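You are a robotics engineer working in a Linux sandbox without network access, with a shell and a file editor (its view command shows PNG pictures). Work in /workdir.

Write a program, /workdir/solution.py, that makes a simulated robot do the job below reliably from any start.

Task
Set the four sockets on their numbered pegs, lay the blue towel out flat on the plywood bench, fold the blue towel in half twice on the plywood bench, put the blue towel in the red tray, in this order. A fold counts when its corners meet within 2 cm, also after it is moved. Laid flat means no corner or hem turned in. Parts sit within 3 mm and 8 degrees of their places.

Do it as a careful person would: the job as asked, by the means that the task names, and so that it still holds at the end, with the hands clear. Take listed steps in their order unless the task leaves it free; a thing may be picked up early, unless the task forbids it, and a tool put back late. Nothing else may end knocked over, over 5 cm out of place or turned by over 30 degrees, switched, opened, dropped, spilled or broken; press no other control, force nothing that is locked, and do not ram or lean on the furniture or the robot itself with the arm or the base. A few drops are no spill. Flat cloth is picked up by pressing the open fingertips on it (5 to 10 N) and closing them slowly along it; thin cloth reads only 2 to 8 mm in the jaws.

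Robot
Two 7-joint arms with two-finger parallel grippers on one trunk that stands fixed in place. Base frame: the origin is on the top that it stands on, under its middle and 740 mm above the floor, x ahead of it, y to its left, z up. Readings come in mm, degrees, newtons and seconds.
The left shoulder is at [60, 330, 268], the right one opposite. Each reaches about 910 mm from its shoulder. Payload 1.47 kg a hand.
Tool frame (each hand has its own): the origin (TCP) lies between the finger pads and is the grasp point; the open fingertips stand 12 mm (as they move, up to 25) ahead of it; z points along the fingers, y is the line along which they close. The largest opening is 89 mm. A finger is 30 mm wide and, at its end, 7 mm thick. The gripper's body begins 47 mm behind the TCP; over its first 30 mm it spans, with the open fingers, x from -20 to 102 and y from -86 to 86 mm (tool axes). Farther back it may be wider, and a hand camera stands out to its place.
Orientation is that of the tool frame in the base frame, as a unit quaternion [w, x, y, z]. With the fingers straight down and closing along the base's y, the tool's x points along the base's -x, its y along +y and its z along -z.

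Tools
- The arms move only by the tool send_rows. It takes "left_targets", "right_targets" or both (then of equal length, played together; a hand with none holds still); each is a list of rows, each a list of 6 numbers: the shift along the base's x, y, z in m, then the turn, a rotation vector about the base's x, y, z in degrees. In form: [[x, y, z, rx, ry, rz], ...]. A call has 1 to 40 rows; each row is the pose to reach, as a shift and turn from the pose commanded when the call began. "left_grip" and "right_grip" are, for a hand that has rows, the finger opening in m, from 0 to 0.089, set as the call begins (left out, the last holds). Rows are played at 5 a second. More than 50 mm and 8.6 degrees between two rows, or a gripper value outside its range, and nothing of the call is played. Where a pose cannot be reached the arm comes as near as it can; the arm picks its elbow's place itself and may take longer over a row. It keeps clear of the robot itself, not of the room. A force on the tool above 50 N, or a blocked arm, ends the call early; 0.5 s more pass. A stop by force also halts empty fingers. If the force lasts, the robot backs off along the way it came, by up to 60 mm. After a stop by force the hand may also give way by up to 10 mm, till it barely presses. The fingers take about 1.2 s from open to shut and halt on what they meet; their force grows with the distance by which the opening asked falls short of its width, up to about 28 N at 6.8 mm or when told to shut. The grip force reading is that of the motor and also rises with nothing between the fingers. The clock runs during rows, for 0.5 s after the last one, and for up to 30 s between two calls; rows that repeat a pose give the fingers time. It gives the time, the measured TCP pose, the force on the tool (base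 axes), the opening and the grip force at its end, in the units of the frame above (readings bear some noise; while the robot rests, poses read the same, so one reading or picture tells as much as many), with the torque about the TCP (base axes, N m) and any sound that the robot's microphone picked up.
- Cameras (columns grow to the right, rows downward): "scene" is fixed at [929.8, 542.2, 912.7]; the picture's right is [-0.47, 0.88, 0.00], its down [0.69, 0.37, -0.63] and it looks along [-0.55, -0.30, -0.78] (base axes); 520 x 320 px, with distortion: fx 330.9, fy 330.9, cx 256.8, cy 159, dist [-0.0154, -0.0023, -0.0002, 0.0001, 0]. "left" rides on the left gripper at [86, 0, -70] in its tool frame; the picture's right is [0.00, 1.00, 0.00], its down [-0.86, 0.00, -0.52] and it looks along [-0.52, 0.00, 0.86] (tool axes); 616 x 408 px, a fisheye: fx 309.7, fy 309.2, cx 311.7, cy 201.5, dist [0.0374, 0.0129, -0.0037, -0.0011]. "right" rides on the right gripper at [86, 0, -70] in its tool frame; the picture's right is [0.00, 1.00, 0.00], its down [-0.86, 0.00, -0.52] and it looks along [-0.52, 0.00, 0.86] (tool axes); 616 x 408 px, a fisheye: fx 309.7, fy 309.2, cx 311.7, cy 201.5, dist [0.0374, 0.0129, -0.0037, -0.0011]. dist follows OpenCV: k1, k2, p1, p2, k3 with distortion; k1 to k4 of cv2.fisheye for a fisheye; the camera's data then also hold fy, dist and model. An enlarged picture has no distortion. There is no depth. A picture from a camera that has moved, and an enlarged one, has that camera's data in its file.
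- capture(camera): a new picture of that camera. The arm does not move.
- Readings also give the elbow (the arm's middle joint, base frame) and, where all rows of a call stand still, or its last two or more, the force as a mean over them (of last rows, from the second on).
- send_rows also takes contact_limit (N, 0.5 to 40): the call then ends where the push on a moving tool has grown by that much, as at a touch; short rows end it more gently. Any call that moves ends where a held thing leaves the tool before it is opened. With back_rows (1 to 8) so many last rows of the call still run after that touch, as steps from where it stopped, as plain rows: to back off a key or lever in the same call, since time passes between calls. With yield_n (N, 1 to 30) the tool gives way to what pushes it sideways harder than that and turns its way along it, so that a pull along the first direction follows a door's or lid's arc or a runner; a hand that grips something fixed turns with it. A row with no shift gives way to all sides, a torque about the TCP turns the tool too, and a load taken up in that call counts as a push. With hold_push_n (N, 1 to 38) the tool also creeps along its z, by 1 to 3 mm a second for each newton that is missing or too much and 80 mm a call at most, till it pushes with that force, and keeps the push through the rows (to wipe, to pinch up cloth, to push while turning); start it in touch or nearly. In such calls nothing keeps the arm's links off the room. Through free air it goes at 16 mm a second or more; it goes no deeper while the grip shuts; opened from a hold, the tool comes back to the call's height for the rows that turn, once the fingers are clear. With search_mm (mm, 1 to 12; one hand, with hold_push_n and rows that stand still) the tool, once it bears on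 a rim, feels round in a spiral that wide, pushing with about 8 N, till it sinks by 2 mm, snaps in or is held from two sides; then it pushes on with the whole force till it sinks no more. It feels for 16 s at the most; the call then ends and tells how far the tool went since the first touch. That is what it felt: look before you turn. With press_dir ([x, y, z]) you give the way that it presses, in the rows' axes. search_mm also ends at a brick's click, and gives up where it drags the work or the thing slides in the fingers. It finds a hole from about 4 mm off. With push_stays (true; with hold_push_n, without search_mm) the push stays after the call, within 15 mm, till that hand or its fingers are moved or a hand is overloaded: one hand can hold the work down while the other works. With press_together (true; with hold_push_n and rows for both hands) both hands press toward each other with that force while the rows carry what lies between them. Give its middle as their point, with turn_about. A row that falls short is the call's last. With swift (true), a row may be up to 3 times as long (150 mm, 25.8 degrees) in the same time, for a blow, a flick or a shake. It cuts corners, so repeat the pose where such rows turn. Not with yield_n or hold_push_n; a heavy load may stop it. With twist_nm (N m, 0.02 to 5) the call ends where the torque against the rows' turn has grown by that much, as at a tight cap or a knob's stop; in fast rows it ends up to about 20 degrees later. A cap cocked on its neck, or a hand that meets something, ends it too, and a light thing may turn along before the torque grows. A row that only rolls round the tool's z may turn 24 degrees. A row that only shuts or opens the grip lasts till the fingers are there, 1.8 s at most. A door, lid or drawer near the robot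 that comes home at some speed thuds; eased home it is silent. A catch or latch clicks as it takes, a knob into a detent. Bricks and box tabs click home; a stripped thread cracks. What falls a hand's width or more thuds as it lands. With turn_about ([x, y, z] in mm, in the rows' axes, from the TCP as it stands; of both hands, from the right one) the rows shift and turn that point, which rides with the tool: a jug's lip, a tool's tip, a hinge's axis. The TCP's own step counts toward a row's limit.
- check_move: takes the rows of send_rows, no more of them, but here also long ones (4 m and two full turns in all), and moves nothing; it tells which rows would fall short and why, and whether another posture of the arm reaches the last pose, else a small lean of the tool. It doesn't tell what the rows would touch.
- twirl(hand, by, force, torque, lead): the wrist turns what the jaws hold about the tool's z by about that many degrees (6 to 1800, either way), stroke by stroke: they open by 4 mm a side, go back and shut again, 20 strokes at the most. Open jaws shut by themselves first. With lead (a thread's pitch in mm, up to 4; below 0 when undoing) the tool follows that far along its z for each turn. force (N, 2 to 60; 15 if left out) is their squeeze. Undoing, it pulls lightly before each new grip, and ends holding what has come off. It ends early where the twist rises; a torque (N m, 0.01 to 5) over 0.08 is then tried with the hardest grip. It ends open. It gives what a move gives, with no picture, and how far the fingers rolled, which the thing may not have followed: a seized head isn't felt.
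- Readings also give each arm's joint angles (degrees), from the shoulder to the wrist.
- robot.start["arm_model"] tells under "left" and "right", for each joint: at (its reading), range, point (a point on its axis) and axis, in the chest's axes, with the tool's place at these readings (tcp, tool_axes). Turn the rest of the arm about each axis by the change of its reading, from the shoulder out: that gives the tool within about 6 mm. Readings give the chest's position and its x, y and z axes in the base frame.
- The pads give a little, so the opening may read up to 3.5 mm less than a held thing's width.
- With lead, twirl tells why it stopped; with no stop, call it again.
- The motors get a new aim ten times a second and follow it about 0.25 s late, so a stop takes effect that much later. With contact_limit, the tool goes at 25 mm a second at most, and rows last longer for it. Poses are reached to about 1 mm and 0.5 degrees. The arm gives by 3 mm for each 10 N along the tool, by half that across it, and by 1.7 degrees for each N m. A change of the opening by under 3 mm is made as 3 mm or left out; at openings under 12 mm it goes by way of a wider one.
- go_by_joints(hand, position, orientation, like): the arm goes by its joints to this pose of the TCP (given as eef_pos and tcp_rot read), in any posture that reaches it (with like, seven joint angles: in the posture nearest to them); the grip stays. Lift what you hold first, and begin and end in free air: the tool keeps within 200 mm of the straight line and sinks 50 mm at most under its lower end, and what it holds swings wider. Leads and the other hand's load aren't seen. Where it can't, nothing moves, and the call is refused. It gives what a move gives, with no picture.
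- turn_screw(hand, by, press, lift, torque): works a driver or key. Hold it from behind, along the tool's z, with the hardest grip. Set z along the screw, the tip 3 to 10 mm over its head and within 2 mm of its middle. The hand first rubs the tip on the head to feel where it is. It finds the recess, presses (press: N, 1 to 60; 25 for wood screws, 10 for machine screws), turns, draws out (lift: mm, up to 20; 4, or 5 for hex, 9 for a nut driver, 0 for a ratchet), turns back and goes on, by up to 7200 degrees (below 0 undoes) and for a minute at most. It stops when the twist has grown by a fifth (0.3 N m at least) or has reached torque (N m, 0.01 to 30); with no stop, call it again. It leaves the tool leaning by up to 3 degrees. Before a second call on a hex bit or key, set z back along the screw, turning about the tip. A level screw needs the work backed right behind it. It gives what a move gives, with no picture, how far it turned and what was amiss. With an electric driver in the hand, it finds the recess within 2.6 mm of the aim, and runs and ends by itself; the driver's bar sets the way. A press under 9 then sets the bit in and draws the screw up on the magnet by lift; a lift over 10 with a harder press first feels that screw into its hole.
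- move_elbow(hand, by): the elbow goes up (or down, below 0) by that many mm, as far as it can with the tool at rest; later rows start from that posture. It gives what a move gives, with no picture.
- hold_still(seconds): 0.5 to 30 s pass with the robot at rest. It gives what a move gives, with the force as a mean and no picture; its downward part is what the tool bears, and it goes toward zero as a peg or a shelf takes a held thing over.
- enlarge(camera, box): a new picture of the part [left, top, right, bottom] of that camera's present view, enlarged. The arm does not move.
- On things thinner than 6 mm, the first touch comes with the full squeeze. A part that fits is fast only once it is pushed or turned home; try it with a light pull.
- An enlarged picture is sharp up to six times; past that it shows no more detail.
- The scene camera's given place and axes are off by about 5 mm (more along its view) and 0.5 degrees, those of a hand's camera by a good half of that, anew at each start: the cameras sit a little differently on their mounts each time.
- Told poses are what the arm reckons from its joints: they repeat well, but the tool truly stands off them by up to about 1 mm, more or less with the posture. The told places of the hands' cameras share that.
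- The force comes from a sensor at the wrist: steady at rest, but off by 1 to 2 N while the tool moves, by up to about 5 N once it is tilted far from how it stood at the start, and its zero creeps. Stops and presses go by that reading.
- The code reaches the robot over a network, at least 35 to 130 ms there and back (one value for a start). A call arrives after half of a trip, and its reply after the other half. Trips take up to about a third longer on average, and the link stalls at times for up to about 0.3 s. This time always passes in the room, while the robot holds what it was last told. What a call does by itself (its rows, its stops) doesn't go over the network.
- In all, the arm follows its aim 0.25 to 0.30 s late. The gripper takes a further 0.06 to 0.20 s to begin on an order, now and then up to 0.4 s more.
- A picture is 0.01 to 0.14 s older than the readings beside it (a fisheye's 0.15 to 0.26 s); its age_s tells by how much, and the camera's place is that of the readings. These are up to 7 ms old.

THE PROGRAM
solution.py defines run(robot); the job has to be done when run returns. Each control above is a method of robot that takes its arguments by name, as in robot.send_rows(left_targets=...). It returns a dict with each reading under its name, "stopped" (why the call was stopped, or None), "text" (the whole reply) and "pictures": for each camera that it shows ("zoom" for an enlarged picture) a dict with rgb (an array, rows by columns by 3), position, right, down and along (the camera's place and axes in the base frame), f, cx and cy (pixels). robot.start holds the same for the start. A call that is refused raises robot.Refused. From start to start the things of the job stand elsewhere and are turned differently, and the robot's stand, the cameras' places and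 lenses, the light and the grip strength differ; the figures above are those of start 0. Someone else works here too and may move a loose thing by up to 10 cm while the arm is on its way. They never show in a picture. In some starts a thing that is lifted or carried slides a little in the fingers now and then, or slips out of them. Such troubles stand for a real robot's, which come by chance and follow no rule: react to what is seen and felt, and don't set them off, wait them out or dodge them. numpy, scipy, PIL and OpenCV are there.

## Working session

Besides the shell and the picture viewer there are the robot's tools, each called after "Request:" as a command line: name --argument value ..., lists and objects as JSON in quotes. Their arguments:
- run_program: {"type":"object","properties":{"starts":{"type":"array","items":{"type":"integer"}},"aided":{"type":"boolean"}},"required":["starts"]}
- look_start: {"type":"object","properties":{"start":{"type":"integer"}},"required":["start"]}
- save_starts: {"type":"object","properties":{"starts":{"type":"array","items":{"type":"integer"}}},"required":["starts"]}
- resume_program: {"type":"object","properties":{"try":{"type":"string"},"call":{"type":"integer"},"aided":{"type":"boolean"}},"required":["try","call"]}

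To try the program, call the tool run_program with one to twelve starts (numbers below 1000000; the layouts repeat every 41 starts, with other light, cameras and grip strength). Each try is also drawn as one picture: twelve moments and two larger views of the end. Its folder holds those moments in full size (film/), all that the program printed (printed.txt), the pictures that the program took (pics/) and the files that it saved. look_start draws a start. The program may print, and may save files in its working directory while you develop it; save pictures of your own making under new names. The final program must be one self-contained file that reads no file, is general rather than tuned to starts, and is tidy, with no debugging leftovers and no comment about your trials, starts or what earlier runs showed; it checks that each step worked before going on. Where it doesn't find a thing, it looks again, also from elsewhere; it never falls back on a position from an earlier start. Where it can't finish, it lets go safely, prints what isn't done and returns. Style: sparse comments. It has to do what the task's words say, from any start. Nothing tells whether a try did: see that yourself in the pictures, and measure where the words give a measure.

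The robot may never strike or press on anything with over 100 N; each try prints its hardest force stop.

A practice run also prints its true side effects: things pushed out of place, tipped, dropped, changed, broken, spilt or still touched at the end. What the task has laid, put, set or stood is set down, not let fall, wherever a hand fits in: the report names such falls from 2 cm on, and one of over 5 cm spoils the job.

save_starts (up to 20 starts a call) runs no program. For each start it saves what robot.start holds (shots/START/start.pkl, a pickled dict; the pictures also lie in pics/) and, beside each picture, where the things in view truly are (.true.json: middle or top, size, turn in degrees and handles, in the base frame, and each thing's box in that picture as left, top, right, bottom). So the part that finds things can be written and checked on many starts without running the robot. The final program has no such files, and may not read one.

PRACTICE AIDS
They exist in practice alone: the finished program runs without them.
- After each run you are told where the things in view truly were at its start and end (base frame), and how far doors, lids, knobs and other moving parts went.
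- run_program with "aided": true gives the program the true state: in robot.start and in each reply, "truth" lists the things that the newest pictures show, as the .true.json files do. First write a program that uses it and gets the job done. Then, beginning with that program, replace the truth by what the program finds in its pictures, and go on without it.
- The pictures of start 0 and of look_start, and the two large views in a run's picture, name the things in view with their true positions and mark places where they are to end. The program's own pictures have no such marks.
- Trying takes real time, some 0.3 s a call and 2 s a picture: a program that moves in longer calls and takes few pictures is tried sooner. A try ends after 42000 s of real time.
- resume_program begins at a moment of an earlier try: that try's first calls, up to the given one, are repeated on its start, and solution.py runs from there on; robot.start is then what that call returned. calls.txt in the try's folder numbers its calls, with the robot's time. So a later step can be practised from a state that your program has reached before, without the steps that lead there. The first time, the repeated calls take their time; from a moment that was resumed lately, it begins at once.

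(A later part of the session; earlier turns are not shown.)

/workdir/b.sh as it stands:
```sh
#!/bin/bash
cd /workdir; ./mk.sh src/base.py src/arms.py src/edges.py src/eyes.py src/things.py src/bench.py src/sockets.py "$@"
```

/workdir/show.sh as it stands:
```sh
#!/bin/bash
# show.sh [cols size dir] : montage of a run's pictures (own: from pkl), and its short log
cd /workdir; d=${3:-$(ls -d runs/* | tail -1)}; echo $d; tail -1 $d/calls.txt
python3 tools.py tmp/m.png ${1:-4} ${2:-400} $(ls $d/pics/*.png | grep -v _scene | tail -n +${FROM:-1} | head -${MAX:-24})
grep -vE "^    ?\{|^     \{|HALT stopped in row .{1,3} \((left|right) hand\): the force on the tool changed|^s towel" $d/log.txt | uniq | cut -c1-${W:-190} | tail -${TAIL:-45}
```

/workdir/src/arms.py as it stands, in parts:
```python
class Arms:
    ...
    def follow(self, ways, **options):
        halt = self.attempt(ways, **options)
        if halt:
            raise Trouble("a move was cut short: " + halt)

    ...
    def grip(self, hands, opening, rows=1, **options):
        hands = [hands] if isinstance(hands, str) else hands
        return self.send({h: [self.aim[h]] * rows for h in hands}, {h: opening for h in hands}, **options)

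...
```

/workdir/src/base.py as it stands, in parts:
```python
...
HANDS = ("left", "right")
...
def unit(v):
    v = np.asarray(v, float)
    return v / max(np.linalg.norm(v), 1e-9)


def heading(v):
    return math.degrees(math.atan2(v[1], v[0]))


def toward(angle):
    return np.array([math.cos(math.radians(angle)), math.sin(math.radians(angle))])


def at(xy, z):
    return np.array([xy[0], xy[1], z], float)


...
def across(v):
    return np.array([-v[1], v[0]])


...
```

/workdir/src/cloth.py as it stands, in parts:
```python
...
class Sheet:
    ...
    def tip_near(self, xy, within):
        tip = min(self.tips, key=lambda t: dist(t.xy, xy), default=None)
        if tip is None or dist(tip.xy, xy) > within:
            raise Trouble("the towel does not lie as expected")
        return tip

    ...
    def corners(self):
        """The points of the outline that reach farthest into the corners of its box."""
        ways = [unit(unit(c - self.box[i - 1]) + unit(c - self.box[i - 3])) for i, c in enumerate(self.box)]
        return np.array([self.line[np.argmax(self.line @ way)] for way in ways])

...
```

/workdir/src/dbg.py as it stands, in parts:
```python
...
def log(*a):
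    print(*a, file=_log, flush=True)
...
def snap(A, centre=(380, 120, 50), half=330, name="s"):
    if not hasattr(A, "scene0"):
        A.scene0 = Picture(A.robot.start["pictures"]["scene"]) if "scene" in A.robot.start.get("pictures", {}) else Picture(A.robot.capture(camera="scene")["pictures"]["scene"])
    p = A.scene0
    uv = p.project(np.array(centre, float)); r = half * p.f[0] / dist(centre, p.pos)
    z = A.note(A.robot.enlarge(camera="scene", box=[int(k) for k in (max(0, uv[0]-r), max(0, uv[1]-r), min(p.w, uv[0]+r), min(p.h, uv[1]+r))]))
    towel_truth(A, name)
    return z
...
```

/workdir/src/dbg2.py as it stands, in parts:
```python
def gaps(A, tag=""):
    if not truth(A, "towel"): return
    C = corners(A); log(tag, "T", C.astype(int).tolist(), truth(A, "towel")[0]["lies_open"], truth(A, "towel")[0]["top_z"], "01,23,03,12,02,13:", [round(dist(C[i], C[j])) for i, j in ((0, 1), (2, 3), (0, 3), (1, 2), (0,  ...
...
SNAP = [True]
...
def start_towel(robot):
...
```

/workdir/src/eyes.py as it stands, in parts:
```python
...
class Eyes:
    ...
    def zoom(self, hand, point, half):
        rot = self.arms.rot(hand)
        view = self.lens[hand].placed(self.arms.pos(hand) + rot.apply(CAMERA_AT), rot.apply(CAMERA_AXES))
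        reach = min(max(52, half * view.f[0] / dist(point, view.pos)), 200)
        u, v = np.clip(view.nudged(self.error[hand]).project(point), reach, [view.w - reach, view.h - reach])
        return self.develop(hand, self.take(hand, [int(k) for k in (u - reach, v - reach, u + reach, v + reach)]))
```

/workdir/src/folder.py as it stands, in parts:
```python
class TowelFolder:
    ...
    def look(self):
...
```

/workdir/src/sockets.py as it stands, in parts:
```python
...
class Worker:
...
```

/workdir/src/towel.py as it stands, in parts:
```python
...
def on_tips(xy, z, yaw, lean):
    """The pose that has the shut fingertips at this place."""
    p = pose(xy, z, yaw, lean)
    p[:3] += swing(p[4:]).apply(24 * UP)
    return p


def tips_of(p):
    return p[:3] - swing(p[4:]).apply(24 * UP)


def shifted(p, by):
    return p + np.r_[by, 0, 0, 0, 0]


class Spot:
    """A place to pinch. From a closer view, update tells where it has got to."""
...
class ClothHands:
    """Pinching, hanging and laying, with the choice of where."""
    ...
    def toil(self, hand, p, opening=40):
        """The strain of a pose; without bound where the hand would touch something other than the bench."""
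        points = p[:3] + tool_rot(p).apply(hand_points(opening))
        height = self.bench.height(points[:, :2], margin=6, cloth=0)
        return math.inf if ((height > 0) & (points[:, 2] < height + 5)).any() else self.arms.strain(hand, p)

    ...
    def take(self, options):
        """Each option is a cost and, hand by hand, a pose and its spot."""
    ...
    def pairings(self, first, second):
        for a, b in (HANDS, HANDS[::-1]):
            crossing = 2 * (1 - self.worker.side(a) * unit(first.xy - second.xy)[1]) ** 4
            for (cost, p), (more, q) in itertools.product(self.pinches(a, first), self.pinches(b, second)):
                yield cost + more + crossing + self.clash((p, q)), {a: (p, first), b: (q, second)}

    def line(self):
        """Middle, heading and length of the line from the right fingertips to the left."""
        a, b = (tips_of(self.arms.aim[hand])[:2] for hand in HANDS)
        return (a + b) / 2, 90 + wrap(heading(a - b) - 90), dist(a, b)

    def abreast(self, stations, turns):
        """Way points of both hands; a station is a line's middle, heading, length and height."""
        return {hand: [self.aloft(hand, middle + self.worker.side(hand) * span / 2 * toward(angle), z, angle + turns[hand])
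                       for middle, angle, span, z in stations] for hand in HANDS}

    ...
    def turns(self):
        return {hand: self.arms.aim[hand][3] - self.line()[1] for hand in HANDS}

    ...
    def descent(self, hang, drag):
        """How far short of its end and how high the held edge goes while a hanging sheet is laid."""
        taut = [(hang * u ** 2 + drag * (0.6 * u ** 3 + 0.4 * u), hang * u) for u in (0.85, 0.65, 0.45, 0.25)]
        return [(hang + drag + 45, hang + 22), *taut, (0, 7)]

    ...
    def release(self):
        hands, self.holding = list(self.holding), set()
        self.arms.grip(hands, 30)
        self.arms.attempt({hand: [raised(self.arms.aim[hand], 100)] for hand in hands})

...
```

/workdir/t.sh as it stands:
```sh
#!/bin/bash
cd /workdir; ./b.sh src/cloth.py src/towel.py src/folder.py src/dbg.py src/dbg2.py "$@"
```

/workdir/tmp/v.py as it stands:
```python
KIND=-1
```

View /workdir/tmp/m.png

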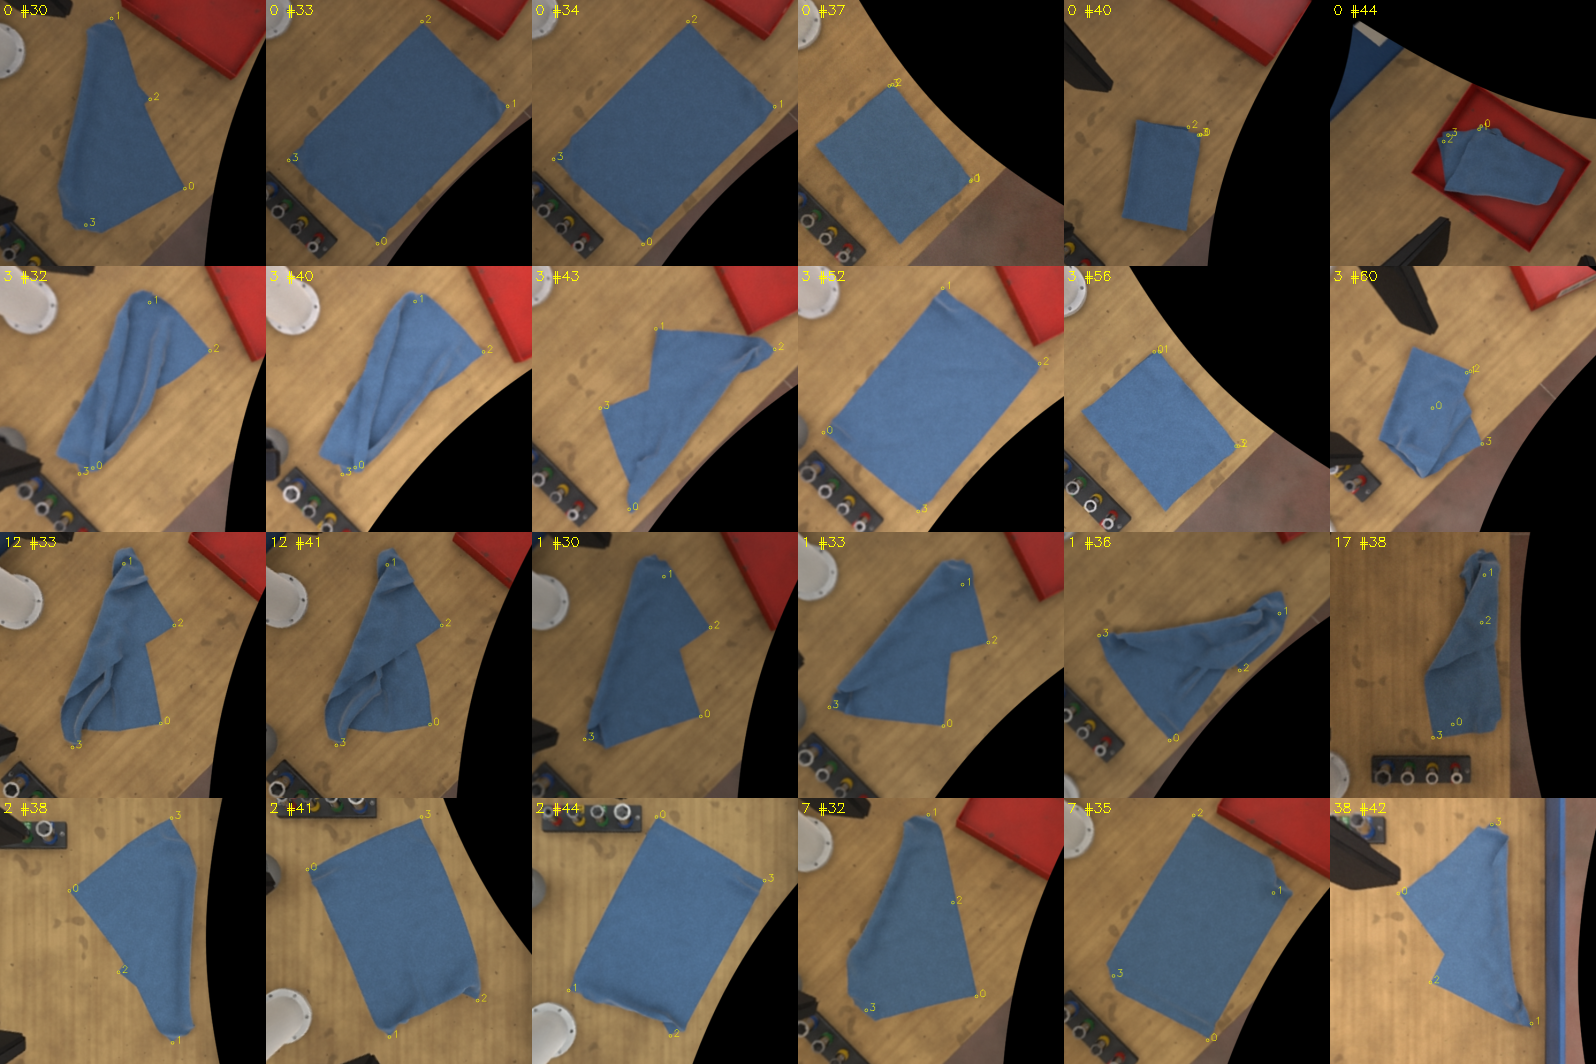

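```bash
cd /workdir && sed -n '/#34\] LOOK/,/#47\] LOOK/p' runs/051_start0/log.txt | grep -v "^s towel" | sed -E 's/HALT stopped in row [0-9]+ \((left|right) hand\): the force on the tool changed.*\{.contact_limit.: [0-9.]+\}/TOUCH/; s/ q \[.*//; s/.press_dir.: \[0, 0, -1\]//' | cut -c1-210 | head -60; echo; sed -n '/#56\] LOOK/,/#60\] LOOK/p' runs/051_start3/log.txt | grep -E "hold_push|hoist| T \[" | sed -E 's/ q \[.*//' | cut -c1-200
```

```text
[335.0 #34] LOOK Sheet(area 96.2 box 453x292 hid 0 ([ 326. -204.] a90 f3) ([625. 109.] a97 f4) ([430. 302.] a91 f3) ([118. -13.] a95 f8)) misfit [11, 83, 129]
 T [[322, -211, 1], [629, 110, 2], [427, 308, 1], [113, -13, 7]] 0.97 12.0 01,23,03,12,02,13: [444, 449, 288, 283, 530, 530]
[335.0 #34] STEP fold
    {'left': 36}  l t 337.0 [286.  131.5 149.7] [-44.   0.   0.] F [ 0.3 -0.1 -0.2] w 35.6 0.1
    {'right': 36}  r t 341.4 [461.1 -36.  150. ] [-44.   0.   0.] F [-0.5 -0.2 -0.9] w 35.9 0.0
   TOUCH l t 347.0 [279.5 135.4  25.7] [-44.  -0.  -0.] F [ 0.7 -0.4  1.3] w 35.6 0.0
    {'left': 0} {'hold_push_n': 7, } l t 352.8 [279.4 134.5  25.8] [-44.  -0.  -0.] F [-1.3  0.6 10.9] w 2.7 10.6
   TOUCH r t 358.3 [463.2 -39.2  26.9] [-44.  -0.  -0.] F [-0.3  0.   0. ] w 35.9 0.2
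    {'right': 0} {'hold_push_n': 7, } r t 364.1 [464.7 -38.7  26.7] [-44.   0.   0.] F [-0.3 -0.4  5.7] w 3.2 3.5
[364.1 #36 cpu0.3] take  -> (left, right)
   TOUCH l t 369.3 [274.7 138.3 265.7] [-44.   0.   0.] F [ 1.8 -0.9 -0.4] w 2.7 10.3
   TOUCH r t 369.3 [466.7 -42.8 262.1] [-44.  -0.  -0.] F [-1.7  1.  -1.3] w 2.4 27.5
   TOUCH l t 370.4 [274.4 139.5 267.3] [-44.  -0.  -0.] F [ 2.8 -1.8 -0.6] w 2.7 10.4
   TOUCH r t 370.4 [467.3 -41.9 263.7] [-44.  -0.  -0.] F [-2.7  1.7 -1.2] w 2.4 28.0
[370.4 #36 cpu0.0] hoist  -> 264.78
    {'right': 30, 'left': 30}  r t 380.6 [ 305.1 -161.8   31. ] [-51.   0.   0.] F [-0.8 -0.1 -1. ] w 30.5 0.1
    {'right': 30, 'left': 30}  l t 380.6 [134.7  39.8  31. ] [-50.   0.  -0.] F [ 0.9 -0.2  0. ] w 29.7 0.1
[381.9 #36 cpu0.2] lay  -> ([220. -60.], 130, [-0.8 -0.6])
    {'right': 89.0}  r t 391.1 [254.6 -40.7 329.5] [45. 11. 11.] F [-0.7 -0.2 -0.8] w 88.8 0.1
[392.2 #37] LOOK Sheet(area 50.4 box 301x228 hid 0 ([ 308. -182.] a87 f3) ([471. -35.] a97 f4) ([289. 184.] a90 f4) ([113.  46.] a84 f4)) misfit [90, 5, 55]
 T [[472, -38, 1], [474, -36, 3], [290, 187, 4], [282, 185, 1]] 0.5 13.0 01,23,03,12,02,13: [3, 9, 293, 289, 289, 293]
[392.2 #37] STEP fold
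    {'right': 43}  r t 394.0 [219.9 -61.9 149.8] [40. 18. 15.] F [-0.3  0.2 -0.4] w 42.4 0.0
    {'left': 43}  l t 398.8 [362.4  59.  149.7] [40.  0.  0.] F [ 0.7 -0.3  0. ] w 42.9 0.0
   TOUCH r t 405.1 [220.8 -62.4  29.4] [39. 18. 15.] F [-0.3 -0.6  2.8] w 42.4 0.0
    {'right': 0} {'hold_push_n': 10, } r t 407.7 [220.7 -62.1  30.5] [40. 18. 15.] F [0.6 1.  4.1] w 3.5 27.5
   TOUCH l t 413.2 [364.6  61.8  26.2] [40. -0.  0.] F [ 1.  -0.6  1.5] w 42.9 0.2
    {'left': 0} {'hold_push_n': 10, } l t 415.9 [365.7  60.3  26.7] [40.  0.  0.] F [0.4 0.  9.9] w 4.9 17.1
[415.9 #39 cpu0.3] take  -> (right, left)
   TOUCH l t 419.8 [363.4  61.6 182.7] [40. -0. -0.] F [-0.4 -1.3 -0.5] w 4.3 27.9
   TOUCH r t 419.8 [228.2 -55.9 188.6] [40.  0.  0.] F [ 0.6  0.5 -1.5] w 3.2 27.8
   TOUCH l t 420.8 [364.2  61.6 182.9] [40. -0. -0.] F [-1.  -1.9 -0.4] w 4.3 28.5
   TOUCH r t 420.8 [227.5 -56.4 188.1] [40. -0.  0.] F [ 1.2  1.6 -1.2] w 3.2 28.1
[420.8 #39 cpu0.0] hoist  -> 180.39
    {'right': 30, 'left': 30}  r t 431.6 [287.2 -62.2  36.5] [79.  0.  0.] F [-0.7 -0.3 -1.2] w 30.5 0.0
    {'right': 30, 'left': 30}  l t 431.6 [315.6 108.2  31.8] [79.  0. -0.] F [ 0.9 -0.2 -0.1] w 30.5 0.0
[432.8 #39 cpu0.2] lay  -> ([300.  20.], 80, [-1.   0.2])
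    {'left': 89.0}  l t 441.4 [300.8  26.3 260.5] [-15.  15.  -4.] F [ 1.  -0.5 -0.2] w 88.8 0.0
[442.5 #40] LOOK Sheet(area 26.1 box 237x154 hid 0 ([ 418. -117.] a85 f3) ([451. 103.] a109 f9) ([304. 137.] a87 f3) ([271. -85.] a92 f3)) misfit [138, 55, 8]
 T [[452, 106, 2], [451, 105, 4], [424, 123, 1], [447, 104, 1]] 0.27 23.0 01,23,03,12,02,13: [2, 30, 5, 33, 33, 5]
[442.5 #40] STEP stow
    {'left': 89.0}  l t 446.1 [479.4 451.7 379.4] [-0. 16. -0.] F [ 0.9 -0.2 -0.2] w 88.8 0.1
TRAY Tray([542. 452.] 146 True) [([542.0, 450.0, 4.0], 56.0)]
    {'left': 43}  l t 451.8 [347.  -85.  150.5] [-9.  0.  0.] F [ 1.  -0.3  0. ] w 42.9 0.1
   TOUCH l t 457.4 [339.6 -83.8  25.3] [-9.  1.  3.] F [ 1.3 -0.6  1.5] w 42.9 0.0
    {'left': 35}  l t 459.6 [340.4 -80.2  25.8] [-9.  1.  3.] F [ 1.2 -1.   3.9] w 35.1 0.7
    {'left': 27}  l t 460.9 [341.4 -75.6  26.8] [-9.  1.  3.] F [0.6 1.2 6.2] w 24.0 1.1
    {'left': 19}  l t 462.3 [341.4 -72.5  26.9] [-9.  1.  3.] F [ 0.5 -1.6  4.2] w 17.3 0.7
    {'left': 12}  l t 463.7 [341.9 -69.   27.1] [-9.  1.  3.] F [ 0.3 -1.4  3.9] w 13.2 3.9
    {'left': 0}  l t 465.0 [342.1 -66.5  27.1] [-9.  1.  3.] F [ 0.5 -1.5  3.6] w 11.1 27.6
[465.0 #42 cpu0.2] take  -> (left)
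    {'left': 30}  l t 480.2 [631.8 392.6  34.7] [56.  0.  0.] F [ 1.  -0.3  0.1] w 30.5 0.1
    {'left': 89.0}  l t 484.1 [478.8 452.3 259.5] [-0. 16. -0.] F [ 0.9 -0.5 -0.3] w 88.3 0.1
    {'left': 89.0}  l t 488.3 [591.5 390.2 259.4] [75.  4. 15.] F [ 1.  -0.5 -0.2] w 88.3 0.0
[489.4 #44] LOOK Sheet(area 25.9 box 293x160 hid 0 ([640. 371.] a110 f13) ([680. 446.] a92 f2) ([533. 537.] a146 f20) ([395. 516.] a91 f12) ([412. 399.] a110 f8)) misfit [151, 77, 43]
 T [[489, 548, 7], [484, 540, 10], [402, 512, 26], [411, 527, 23]] 0.27 30.0 01,23,03,12,02,13: [10, 18, 82, 88, 96, 75]
[489.4 #44 cpu0.0] best_hem  -> None
[489.4 #44] STEP gather
    {'left': 36}  l t 494.6 [655.  437.3 148.8] [-71.   0.   0.] F [ 1.  -0.2 -0.3] w 35.9 0.1
   TOUCH l t 499.9 [653.  438.8  30.4] [-71.  -0.   0.] F [ 1.  -0.3  0.7] w 36.5 0.1

 T [[280, 185, 7], [293, 185, 13], [476, -36, 2], [472, -36, 1]] 0.51 15.0 01,23,03,12,02,13: [14, 4, 293, 287, 295, 285]
    {'right': 0} {'hold_push_n': 10, 'press_dir': [0, 0, -1]} r t 634.9 [220.  -61.   30.4] [40. 18. 15.] F [-1.  -0.9  8.7] w 3.3 27.5
    {'left': 0} {'hold_push_n': 10, 'press_dir': [0, 0, -1]} l t 646.6 [365.7  58.4  27.6] [40. -0. -0.] F [-1.8 -1.1 10.6] w 3.0 8.4
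    {'left': 0} {'hold_push_n': 13, 'press_dir': [0, 0, -1]} l t 654.9 [368.6  56.6  27.6] [40. -0. -1.] F [-1.1  0.6 13.1] w 4.4 4.2
[660.6 #58 cpu0.0] hoist  -> 184.89
```

```bash
cd /workdir && for s in 0 3; do ls runs/051_start$s/pics | grep png | tr '\n' ' ' | cut -c1-2600 | tr ' ' '\n' | sed -n '26,75p' | tr '\n' ' '; echo; done; cat tools.py; grep -n "enlarge" runs/051_start0/calls.txt | tail -8 | cut -c1-100;  grep -n "enlarge" runs/051_start3/calls.txt | tail -9 | cut -c1-100
```

```text
122_right.png 126_left.png 127_right.png 133_left.png 139_right.png 153_left.png 158_left.png 168_zoom.png 180_left.png 186_right.png 193_left.png 201_zoom.png 213_left.png 242_left.png 247_left.png 254_right.png 262_zoom.png 274_right.png 280_right.png 286_left.png 295_zoom.png 307_left.png 311_left.png 315_left.png 335_left.png 340_left.png 344_left.png 359_left.png 364_left.png 369_right.png 373_right.png 378_right.png 382_right.png 386_right.png 390_right.png 394_right.png 398_right.png 402_right.png 406_right.png 411_right.png 415_right.png 419_right.png 423_right.png 427_right.png 431_right.png 435_right.png 439_right.png 443_right.png 456_left.png 470_right.png 
124_right.png 127_left.png 128_right.png 132_left.png 133_right.png 139_left.png 143_left.png 158_right.png 162_right.png 171_zoom.png 184_left.png 188_left.png 200_left.png 205_left.png 217_left.png 221_left.png 233_left.png 237_left.png 250_left.png 257_left.png 264_right.png 272_zoom.png 284_left.png 289_left.png 296_right.png 303_zoom.png 315_left.png 321_left.png 327_right.png 335_zoom.png 346_left.png 354_left.png 360_right.png 369_zoom.png 381_left.png 403_left.png 408_left.png 414_right.png 423_zoom.png 436_right.png 441_right.png 447_left.png 458_zoom.png 470_left.png 474_left.png 478_left.png 490_right.png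 509_left.png 513_left.png 518_right.png 
import cv2, numpy as np, glob, pickle, sys, os
def mont(ims, out, cols=3, size=None, labels=None):
    ims=[cv2.imread(i) if isinstance(i,str) else i for i in ims]
    ims=[cv2.cvtColor(i,cv2.COLOR_GRAY2BGR) if i.ndim==2 else i for i in ims]
    if size: ims=[cv2.resize(i,None,fx=size/max(i.shape[:2]),fy=size/max(i.shape[:2]),interpolation=cv2.INTER_AREA if size<max(i.shape[:2]) else cv2.INTER_CUBIC) for i in ims]
    H=max(i.shape[0] for i in ims); W=max(i.shape[1] for i in ims)
    rows=(len(ims)+cols-1)//cols
    M=np.zeros((rows*H,cols*W,3),np.uint8)
    for k,i in enumerate(ims):
        i=np.ascontiguousarray(i).copy()
        if labels: cv2.putText(i,str(labels[k]),(3,14),0,0.45,(0,255,255),1)
        M[k//cols*H:k//cols*H+i.shape[0],k%cols*W:k%cols*W+i.shape[1]]=i
    cv2.imwrite(out,M)
def bgr(rgb): return np.ascontiguousarray(rgb[...,::-1])
if __name__=='__main__':
    out,cols,size=sys.argv[1],int(sys.argv[2]),int(sys.argv[3])
    mont(sys.argv[4:],out,cols,size,[os.path.basename(f)[:-4] for f in sys.argv[4:]])
93:93 125.3 s enlarge
139:139 209.8 s enlarge
168:168 265.7 s enlarge
224:224 370.4 s enlarge
254:254 420.9 s enlarge
449:449 700.0 s enlarge
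524:524 838.5 s enlarge
581:581 951.9 s enlarge
235:235 338.0 s enlarge
264:264 392.1 s enlarge
293:293 443.4 s enlarge
325:325 500.4 s enlarge
376:376 596.5 s enlarge
409:409 660.7 s enlarge
491:491 801.1 s enlarge
525:525 864.4 s enlarge
557:557 924.9 s enlarge
```

```bash
cd /workdir && grep -n "" runs/051_start0/calls.txt | sed -n '222,310p' | awk '{printf "%s %s %s | ", $1,$2,$4}' | cut -c1-2500; ls runs/051_start0/film; python3 tools.py tmp/m.png 3 520 runs/051_start0/pics/{201,262,295}_zoom.png runs/051_start3/pics/{369,423,458}_zoom.png
```

```text
222:222 369.3 send_rows | 223:223 370.4 send_rows | 224:224 370.4 enlarge | 225:225 370.6 check_move | 226:226 373.6 send_rows | 227:227 374.6 hold_still | 228:228 379.2 send_rows | 229:229 380.6 send_rows | 230:230 381.9 send_rows | 231:231 387.5 send_rows | 232:232 387.5 check_move | 233:233 391.1 send_rows | 234:234 392.2 hold_still | 235:235 392.2 capture | 236:236 392.4 check_move | 237:237 394.0 send_rows | 238:238 398.8 send_rows | 239:239 399.8 hold_still | 240:240 399.9 capture | 241:241 400.8 send_rows | 242:242 403.6 send_rows | 243:243 405.1 send_rows | 244:244 407.7 send_rows | 245:245 408.8 hold_still | 246:246 408.8 capture | 247:247 409.7 send_rows | 248:248 411.7 send_rows | 249:249 413.2 send_rows | 250:250 415.9 send_rows | 251:251 418.6 send_rows | 252:252 419.8 send_rows | 253:253 420.8 send_rows | 254:254 420.9 enlarge | 255:255 421.0 check_move | 256:256 424.2 send_rows | 257:257 425.2 hold_still | 258:258 428.8 send_rows | 259:259 431.6 send_rows | 260:260 432.8 send_rows | 261:261 437.8 send_rows | 262:262 437.8 check_move | 263:263 441.4 send_rows | 264:264 442.5 hold_still | 265:265 442.5 capture | 266:266 442.6 check_move | 267:267 446.1 send_rows | 268:268 447.1 hold_still | 269:269 447.1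 capture | 270:270 447.6 check_move | 271:271 451.8 send_rows | 272:272 452.9 hold_still | 273:273 452.9 capture | 274:274 453.8 send_rows | 275:275 455.8 send_rows | 276:276 457.4 send_rows | 277:277 458.2 send_rows | 278:278 459.6 send_rows | 279:279 460.9 send_rows | 280:280 462.3 send_rows | 281:281 463.7 send_rows | 282:282 465.0 send_rows | 283:283 465.1 check_move | 284:284 472.3 send_rows | 285:285 473.8 hold_still | 286:286 479.0 send_rows | 287:287 480.2 send_rows | 288:288 481.4 send_rows | 289:289 481.5 check_move | 290:290 484.1 send_rows | 291:291 485.1 hold_still | 292:292 485.2 capture | 293:293 485.3 check_move | 294:294 488.3 send_rows | 295:295 489.4 hold_still | 296:296 489.4 capture | 297:297 489.6 check_move | 298:298 494.6 send_rows | 299:299 495.6 hold_still | 300:300 495.7 capture | 301:301 496.6 send_rows | 302:302 498.6 send_rows | 303:303 499.9 send_rows | 304:304 502.1 send_rows | 305:305 502.2 check_move | 306:306 507.6 send_rows | 307:307 509.1 hold_still | 308:308 510.6 send_rows | 309:309 511.9 send_rows | 310:310 513.5 send_rows | 
00_0s.png
01_39s.png
02_75s.png
03_110s.png
04_157s.png
05_222s.png
06_314s.png
07_438s.png
08_601s.png
09_709s.png
10_834s.png
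11_966s.png
```

View /workdir/tmp/m.png

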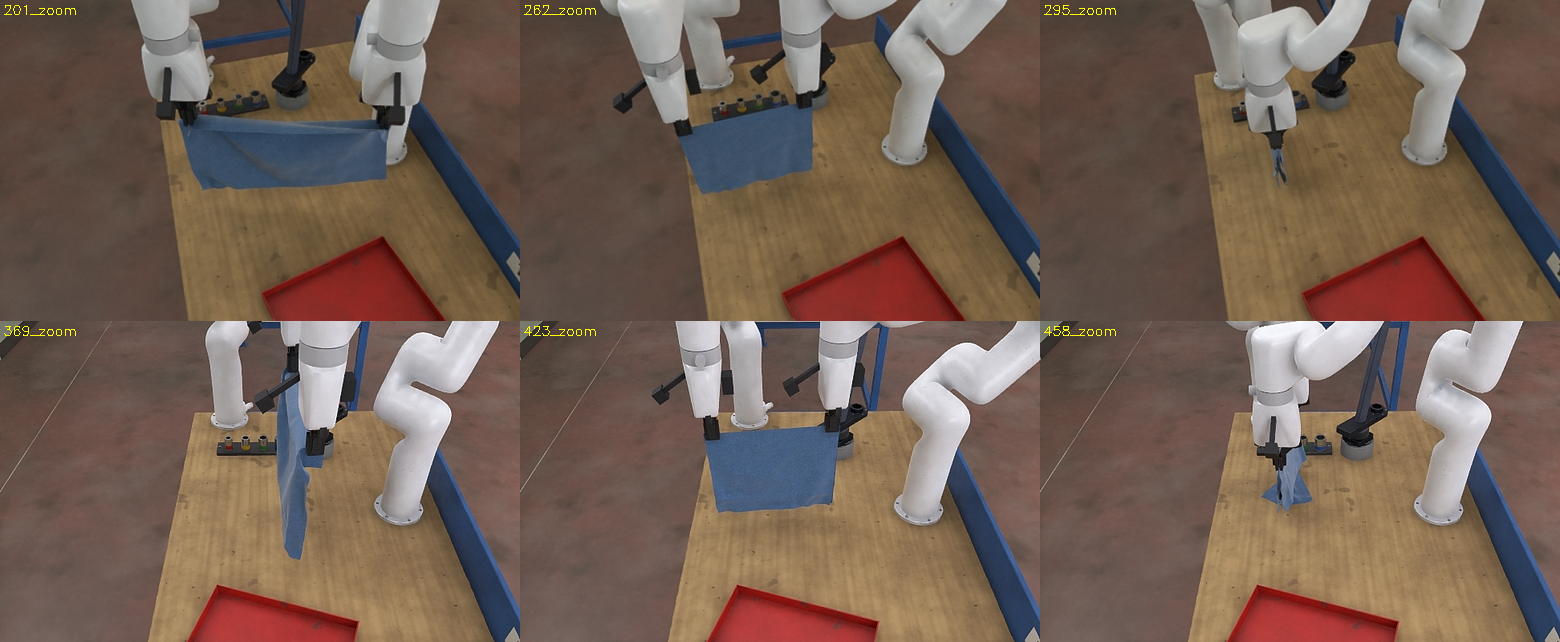

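```bash
cd /workdir && cat > exp/e31.py <<'E'
def run(robot):
    W = Worker(robot); A = W.arms; H = ClothHands(W)
    middle, angle, span = H.line(); turns = H.turns(); n = across(toward(angle))
    hang, drag = 134, 40
    end = middle + 100 * n
    steps = H.descent(hang, drag) + [(-30, 7), (-60, 7)]
    for back, z in steps:
        A.follow(H.abreast([(end - back * n, angle, span - 3, z)], turns), speed=110)
        snap(A, at(end - (back / 2 + 90) * n + 60 * toward(angle), 40), 135); gaps(A, f"{back:.0f} {z:.0f}")
    H.holding = set(HANDS); H.release(); snap(A, at(end - 30 * n, 0), 150); gaps(A)
E
./t.sh exp/e31.py
```

```text
(no output)
```

Request:
resume_program --try "051_start0" --call 254 --aided true

```text
start 0: the program ran to its end; ended at 435 s after 20 calls; force stops 0; side effects: none; picture: runs/052_start0/film.png
truly, at the start (base frame, mm): thirteen millimetre socket middle [221.0, 5.0, 19.0], turned 171.0 degrees; seventeen millimetre socket middle [188.0, -43.0, 19.0], turned -121.0 degrees; nineteen millimetre socket middle [294.0, -32.0, 19.0], turned 137.0 degrees; twenty-four millimetre socket middle [128.0, 136.0, 19.0], turned -59.0 degrees; blue towel middle [443.0, 139.0, 16.0], its own corners [[408.0, 83.0, 1.0], [549.0, 162.0, 1.0], [514.0, 208.0, 23.0], [303.0, 75.0, 1.0]], 28% lying open; plywood bench top [318.0, 247.0, 0.0], turned 45.0 degrees; red tray top [542.0, 450.0, 4.0], turned 56.0 degrees; red tray middle [542.0, 450.0, 15.0], turned 56.0 degrees
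truly, at the end (base frame, mm): thirteen millimetre socket middle [188.0, -191.0, 31.0], turned 135.0 degrees; seventeen millimetre socket middle [152.0, -154.0, 31.0], turned -135.0 degrees; nineteen millimetre socket middle [114.0, -117.0, 31.0], turned 136.0 degrees; twenty-four millimetre socket middle [78.0, -81.0, 31.0], turned 47.0 degrees; blue towel middle [233.0, 81.0, 4.0], its own corners [[363.0, 92.0, 3.0], [361.0, 92.0, 4.0], [355.0, 118.0, 1.0], [359.0, 92.0, 1.0]], 26% lying open; plywood bench top [318.0, 247.0, 0.0], turned 45.0 degrees; red tray top [542.0, 450.0, 4.0], turned 56.0 degrees; red tray middle [542.0, 450.0, 15.0], turned 56.0 degrees
```

```bash
cd /workdir && TAIL=14 ./show.sh 4 400
```

```text
runs/052_start0
274 435.0 s enlarge
219 156 T [[461, -23, 22], [461, -26, 26], [451, 4, 38], [446, -11, 24]] 0.06 171.0 01,23,03,12,02,13: [5, 21, 19, 34, 33, 21]
125 114 T [[427, 15, 1], [427, 13, 2], [402, 62, 1], [416, 25, 3]] 0.12 129.0 01,23,03,12,02,13: [2, 40, 15, 55, 53, 16]
74 87 T [[419, 25, 1], [419, 23, 2], [405, 60, 1], [410, 31, 1]] 0.18 102.0 01,23,03,12,02,13: [2, 29, 11, 40, 38, 12]
37 60 T [[410, 37, 2], [410, 36, 3], [397, 70, 1], [402, 42, 1]] 0.22 75.0 01,23,03,12,02,13: [1, 28, 9, 36, 35, 10]
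13 34 T [[406, 47, 2], [405, 46, 3], [392, 79, 1], [398, 51, 1]] 0.23 48.0 01,23,03,12,02,13: [2, 29, 9, 36, 35, 9]
0 7 T [[402, 50, 2], [401, 50, 4], [391, 80, 1], [397, 52, 1]] 0.25 26.0 01,23,03,12,02,13: [2, 29, 5, 32, 32, 5]
-30 7 T [[383, 72, 3], [381, 72, 5], [374, 98, 1], [379, 72, 1]] 0.25 24.0 01,23,03,12,02,13: [3, 26, 4, 27, 28, 4]
-60 7 T [[363, 96, 3], [361, 96, 5], [354, 122, 1], [359, 96, 1]] 0.24 25.0 01,23,03,12,02,13: [3, 26, 4, 27, 28, 4]
 T [[363, 92, 3], [361, 92, 4], [355, 118, 1], [359, 92, 1]] 0.26 23.0 01,23,03,12,02,13: [2, 26, 4, 27, 27, 4]
```

View /workdir/tmp/m.png

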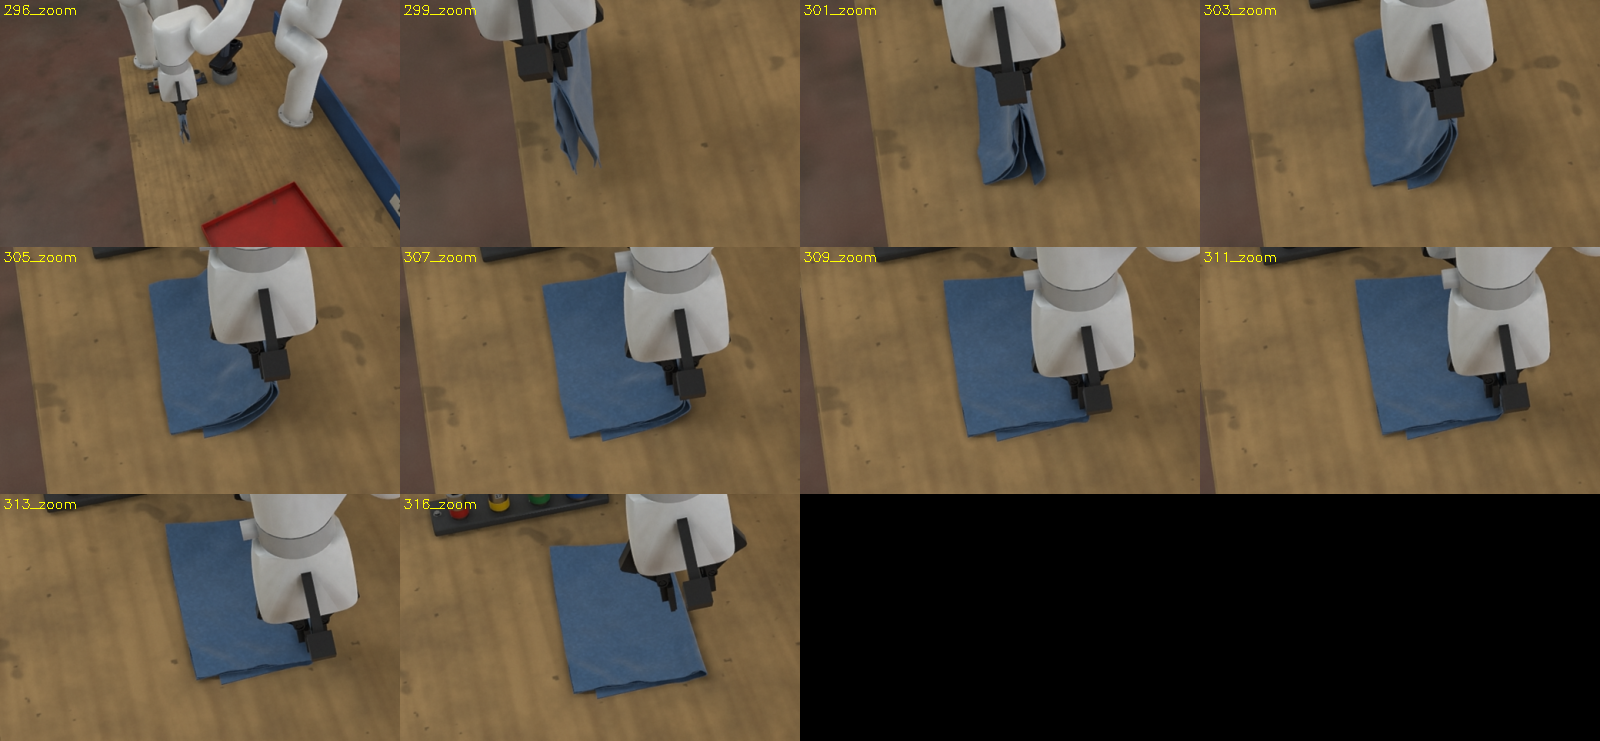

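```bash
cd /workdir && cat > exp/e32.py <<'E'
def close(F, hand, half=45):
    A = F.arms; return F.eyes.zoom(hand, tips_of(A.aim[hand]), half)
def run(robot):
    F = start_towel(robot); A = F.arms; H = F.hands; SNAP[0] = False
    s = F.look(); C = s.corners()           # 0-1 long (292)
    best = None
    opts = []
    for a, b, a2, b2 in ((C[0], C[3], C[1], C[2]), (C[1], C[2], C[0], C[3])):
        n = unit(a2 + b2 - a - b); e = unit(b - a)
        def spot(c, d, n=n):
            return Spot(c + 15 * n + 17 * d, heading(n), lambda seen: seen.tip_near(c, 30).xy + 15 * n + 17 * d, layers=4, thinnest=1.0)
        for cost, g in H.pairings(spot(a, e), spot(b, -e)):
            if all(abs(p[4:]).sum() < 1 for p, _ in g.values()):
                cost += sum(H.toil(h, shifted(p, 235 * n)) - 2 * toward(p[3]) @ unit(sp.xy - (a + b) / 2) for h, (p, sp) in g.items())
                opts.append((cost, g))
    opts = [o for o in opts if o[0] < 1e9]; log("opts", sorted(round(o[0], 1) for o in opts))
    H.take(opts)
    start = {h: A.aim[h].copy() for h in HANDS}; T = {h: tips_of(start[h])[:2] for h in HANDS}
    n = across(unit(T["left"] - T["right"])); n *= np.sign(n @ (s.middle - T["left"]))
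    for h in HANDS: close(F, h)
    def st(t, z, lean): return {h: [on_tips(T[h] + t * n, z, start[h][3], -lean * n)] for h in HANDS}
    L = 292 - 2 * 34 - 4
    for u, z, lean in ((0.1, 45, 0), (0.28, 85, 0), (0.5, 100, LEAN / 2), (0.72, 80, LEAN), (0.9, 40, LEAN), (1, 10, LEAN)):
        A.follow(st(u * L, z, lean), speed=110)
        if u in (0.5, 1):
            for h in HANDS: close(F, h)
            gaps(A, f"u{u}")
    H.holding = set(); A.grip(HANDS, 26)
    for h in HANDS: close(F, h)
    gaps(A, "open")
    A.follow(st(L + 55, 8 + LEAN / 5, LEAN), speed=50)
    for h in HANDS: close(F, h)
    gaps(A, "swept")
    A.follow(st(L + 55, 60, 0), speed=100)
    for h in HANDS: close(F, h, 70)
    F.creases = [n, n]; F.look()
E
echo "LEAN = 0" > tmp/v.py; ./t.sh tmp/v.py exp/e32.py
```

```text
(no output)
```

Request:
resume_program --try "051_start0" --call 235 --aided true

```text
start 0: the program ran to its end; ended at 478 s after 76 calls; force stops 0; side effects: none; picture: runs/053_start0/film.png
truly, at the start (base frame, mm): thirteen millimetre socket middle [221.0, 5.0, 19.0], turned 171.0 degrees; seventeen millimetre socket middle [188.0, -43.0, 19.0], turned -121.0 degrees; nineteen millimetre socket middle [294.0, -32.0, 19.0], turned 137.0 degrees; twenty-four millimetre socket middle [128.0, 136.0, 19.0], turned -59.0 degrees; blue towel middle [443.0, 139.0, 16.0], its own corners [[408.0, 83.0, 1.0], [549.0, 162.0, 1.0], [514.0, 208.0, 23.0], [303.0, 75.0, 1.0]], 28% lying open; plywood bench top [318.0, 247.0, 0.0], turned 45.0 degrees; red tray top [542.0, 450.0, 4.0], turned 56.0 degrees; red tray middle [542.0, 450.0, 15.0], turned 56.0 degrees
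truly, at the end (base frame, mm): thirteen millimetre socket middle [188.0, -191.0, 31.0], turned 135.0 degrees; seventeen millimetre socket middle [152.0, -154.0, 31.0], turned -135.0 degrees; nineteen millimetre socket middle [114.0, -117.0, 31.0], turned 136.0 degrees; twenty-four millimetre socket middle [78.0, -81.0, 31.0], turned 47.0 degrees; blue towel middle [338.0, -59.0, 5.0], its own corners [[473.0, -36.0, 1.0], [475.0, -34.0, 4.0], [464.0, -28.0, 13.0], [276.0, 11.0, 1.0]], 27% lying open; plywood bench top [318.0, 247.0, 0.0], turned 45.0 degrees; red tray top [542.0, 450.0, 4.0], turned 56.0 degrees
```

```bash
cd /workdir && cat > lg.sh <<'E'
#!/bin/bash
# compact log of the newest (or given) run
cd /workdir; d=${1:-$(ls -d runs/* | tail -1)}
grep -v "^s towel" $d/log.txt | sed -E 's/HALT stopped in row [0-9]+ \((left|right) hand\): the force on the tool changed.*\{.contact_limit.: [0-9.]+\}/TOUCH/; s/ q \[.*//; s/, .press_dir.: \[0, 0, -1\]//; s/01,23,03,12,02,13://; s/ +/ /g' | grep -E "${G:-.}" | uniq | cut -c1-${W:-170} | tail -${TAIL:-40}
E
chmod +x lg.sh; TAIL=30 ./lg.sh; d=runs/053_start0; python3 tools.py tmp/m.png 4 400 $(ls $d/pics/*zoom.png) $(ls $d/pics/*.png | tail -1)
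```

```text
 impossible {'right': '[139.1 46.9 24. 39.7 0. 0. ]', 'left': '[286.6 163.1 24. 39.7 0. 0. ]'} row 7: the arm would meet the other arm; short by 275.0 mm and 42.0 de
 {'left': 43} l t 418.7 [286.2 163.1 150.7] [40. 0. 0.] F [ 0.9 -0.3 -0.2] w 43.2 0.1
 {'right': 43} r t 423.5 [137.6 46. 151.9] [40. 0. 0.] F [-0.7 0. -1.1] w 42.4 0.0
 TOUCH r t 429.9 [133.6 41.6 24.9] [40. 2. -2.] F [-0.6 0.1 -0.2] w 42.4 0.3
 {'right': 35} r t 432.0 [136.4 39.5 25.4] [40. 2. -2.] F [-1.6 0.9 2.3] w 35.1 1.3
 {'right': 27} r t 433.4 [139.5 36.3 25.8] [40. 2. -2.] F [-0.8 -0.3 2.2] w 25.1 0.2
 {'right': 19} r t 435.3 [142.2 33.2 25.9] [40. 2. -2.] F [-1.2 -0.5 2.3] w 18.4 0.6
 {'right': 12} r t 436.7 [144. 30.8 26.3] [40. 2. -2.] F [-0.6 0.6 2. ] w 11.6 6.5
 {'right': 0} r t 438.1 [145.3 28.5 26.8] [40. 2. -2.] F [-1.2 1. 2.8] w 6.5 16.3
 TOUCH l t 443.6 [276.2 161.3 24.8] [39. 2. -2.] F [ 0.9 -0.5 1. ] w 43.2 0.1
 {'left': 35} l t 445.8 [279.5 158.3 25.5] [39. 2. -2.] F [0.8 1.2 5.8] w 34.8 0.4
 {'left': 27} l t 447.2 [282.4 154.5 25.8] [39. 2. -2.] F [1. 0.2 5.4] w 24.8 0.3
 {'left': 19} l t 448.6 [284.8 151.7 26.4] [39. 2. -2.] F [ 0.1 -0.6 5.8] w 15.9 0.4
 {'left': 12} l t 449.9 [287.8 148.9 26.5] [39. 2. -2.] F [ 1.4 -1.5 4.8] w 13.2 3.8
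 {'left': 0} l t 450.7 [288.6 147.4 26.5] [39. 2. -2.] F [0.1 1.1 6.1] w 10.8 24.5
[450.7 #9 cpu0.3] take -> (right, left)
u0.5 T [[471, -39, 1], [473, -37, 3], [371, 77, 108], [243, 86, 1]] 0.34 122.0 [3, 167, 260, 186, 187, 261]
LOW ELBOW right [252.0, -548.9, 328.9] [121. -79.8 -80.3 156.4 -77.6 84.5 57.9]
LOW ELBOW right [238.0, -562.9, 320.1] [117.1 -80.4 -87. 157.2 -84. 82.2 54.4]
u1 T [[471, -39, 1], [473, -37, 3], [442, -7, 18], [278, 41, 1]] 0.28 32.0 [3, 172, 209, 46, 46, 210]
 {'left': 26, 'right': 26} l t 462.5 [430.3 -21.8 33.8] [39. 0. -0.] F [ 0.9 -0.3 -0.1] w 25.7 0.1
 {'left': 26, 'right': 26} r t 462.5 [ 287.3 -141.5 35.9] [40. 0. -0.] F [-0.9 0.3 -1. ] w 25.9 0.0
LOW ELBOW right [238.0, -562.9, 320.1] [117.2 -80.3 -87. 157.1 -84. 82.3 54.4]
open T [[471, -39, 1], [473, -37, 3], [447, -17, 32], [277, 41, 1]] 0.28 33.0 [3, 182, 210, 44, 45, 211]
LOW ELBOW right [198.2, -588.9, 316.0] [107.8 -80.9 -87.7 156. -84.7 82.5 43.9]
swept T [[473, -36, 1], [475, -34, 4], [464, -28, 13], [276, 10, 1]] 0.27 31.0 [4, 192, 202, 15, 17, 204]
LOW ELBOW right [192.9, -589.9, 326.9] [107.1 -80.8 -76.4 154.8 -74.4 87.3 42.9]
 {'right': 89.0} r t 476.9 [252.9 -39.3 261.1] [45. 11. 11.] F [-0.6 0.2 -0.9] w 88.8 0.0
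[477.9 #22] LOOK Sheet(area 26.3 box 232x175 hid 0 ([ 318. -193.] a87 f3) ([472. -33.] a98 f4) ([373. 67.] a101 f7) ([281. 16.] a129 f19) ([216. -95.] a88 f6)) misfit [13
 T [[473, -36, 1], [475, -34, 4], [464, -28, 13], [276, 11, 1]] 0.27 30.0 [4, 192, 203, 15, 17, 204]
```

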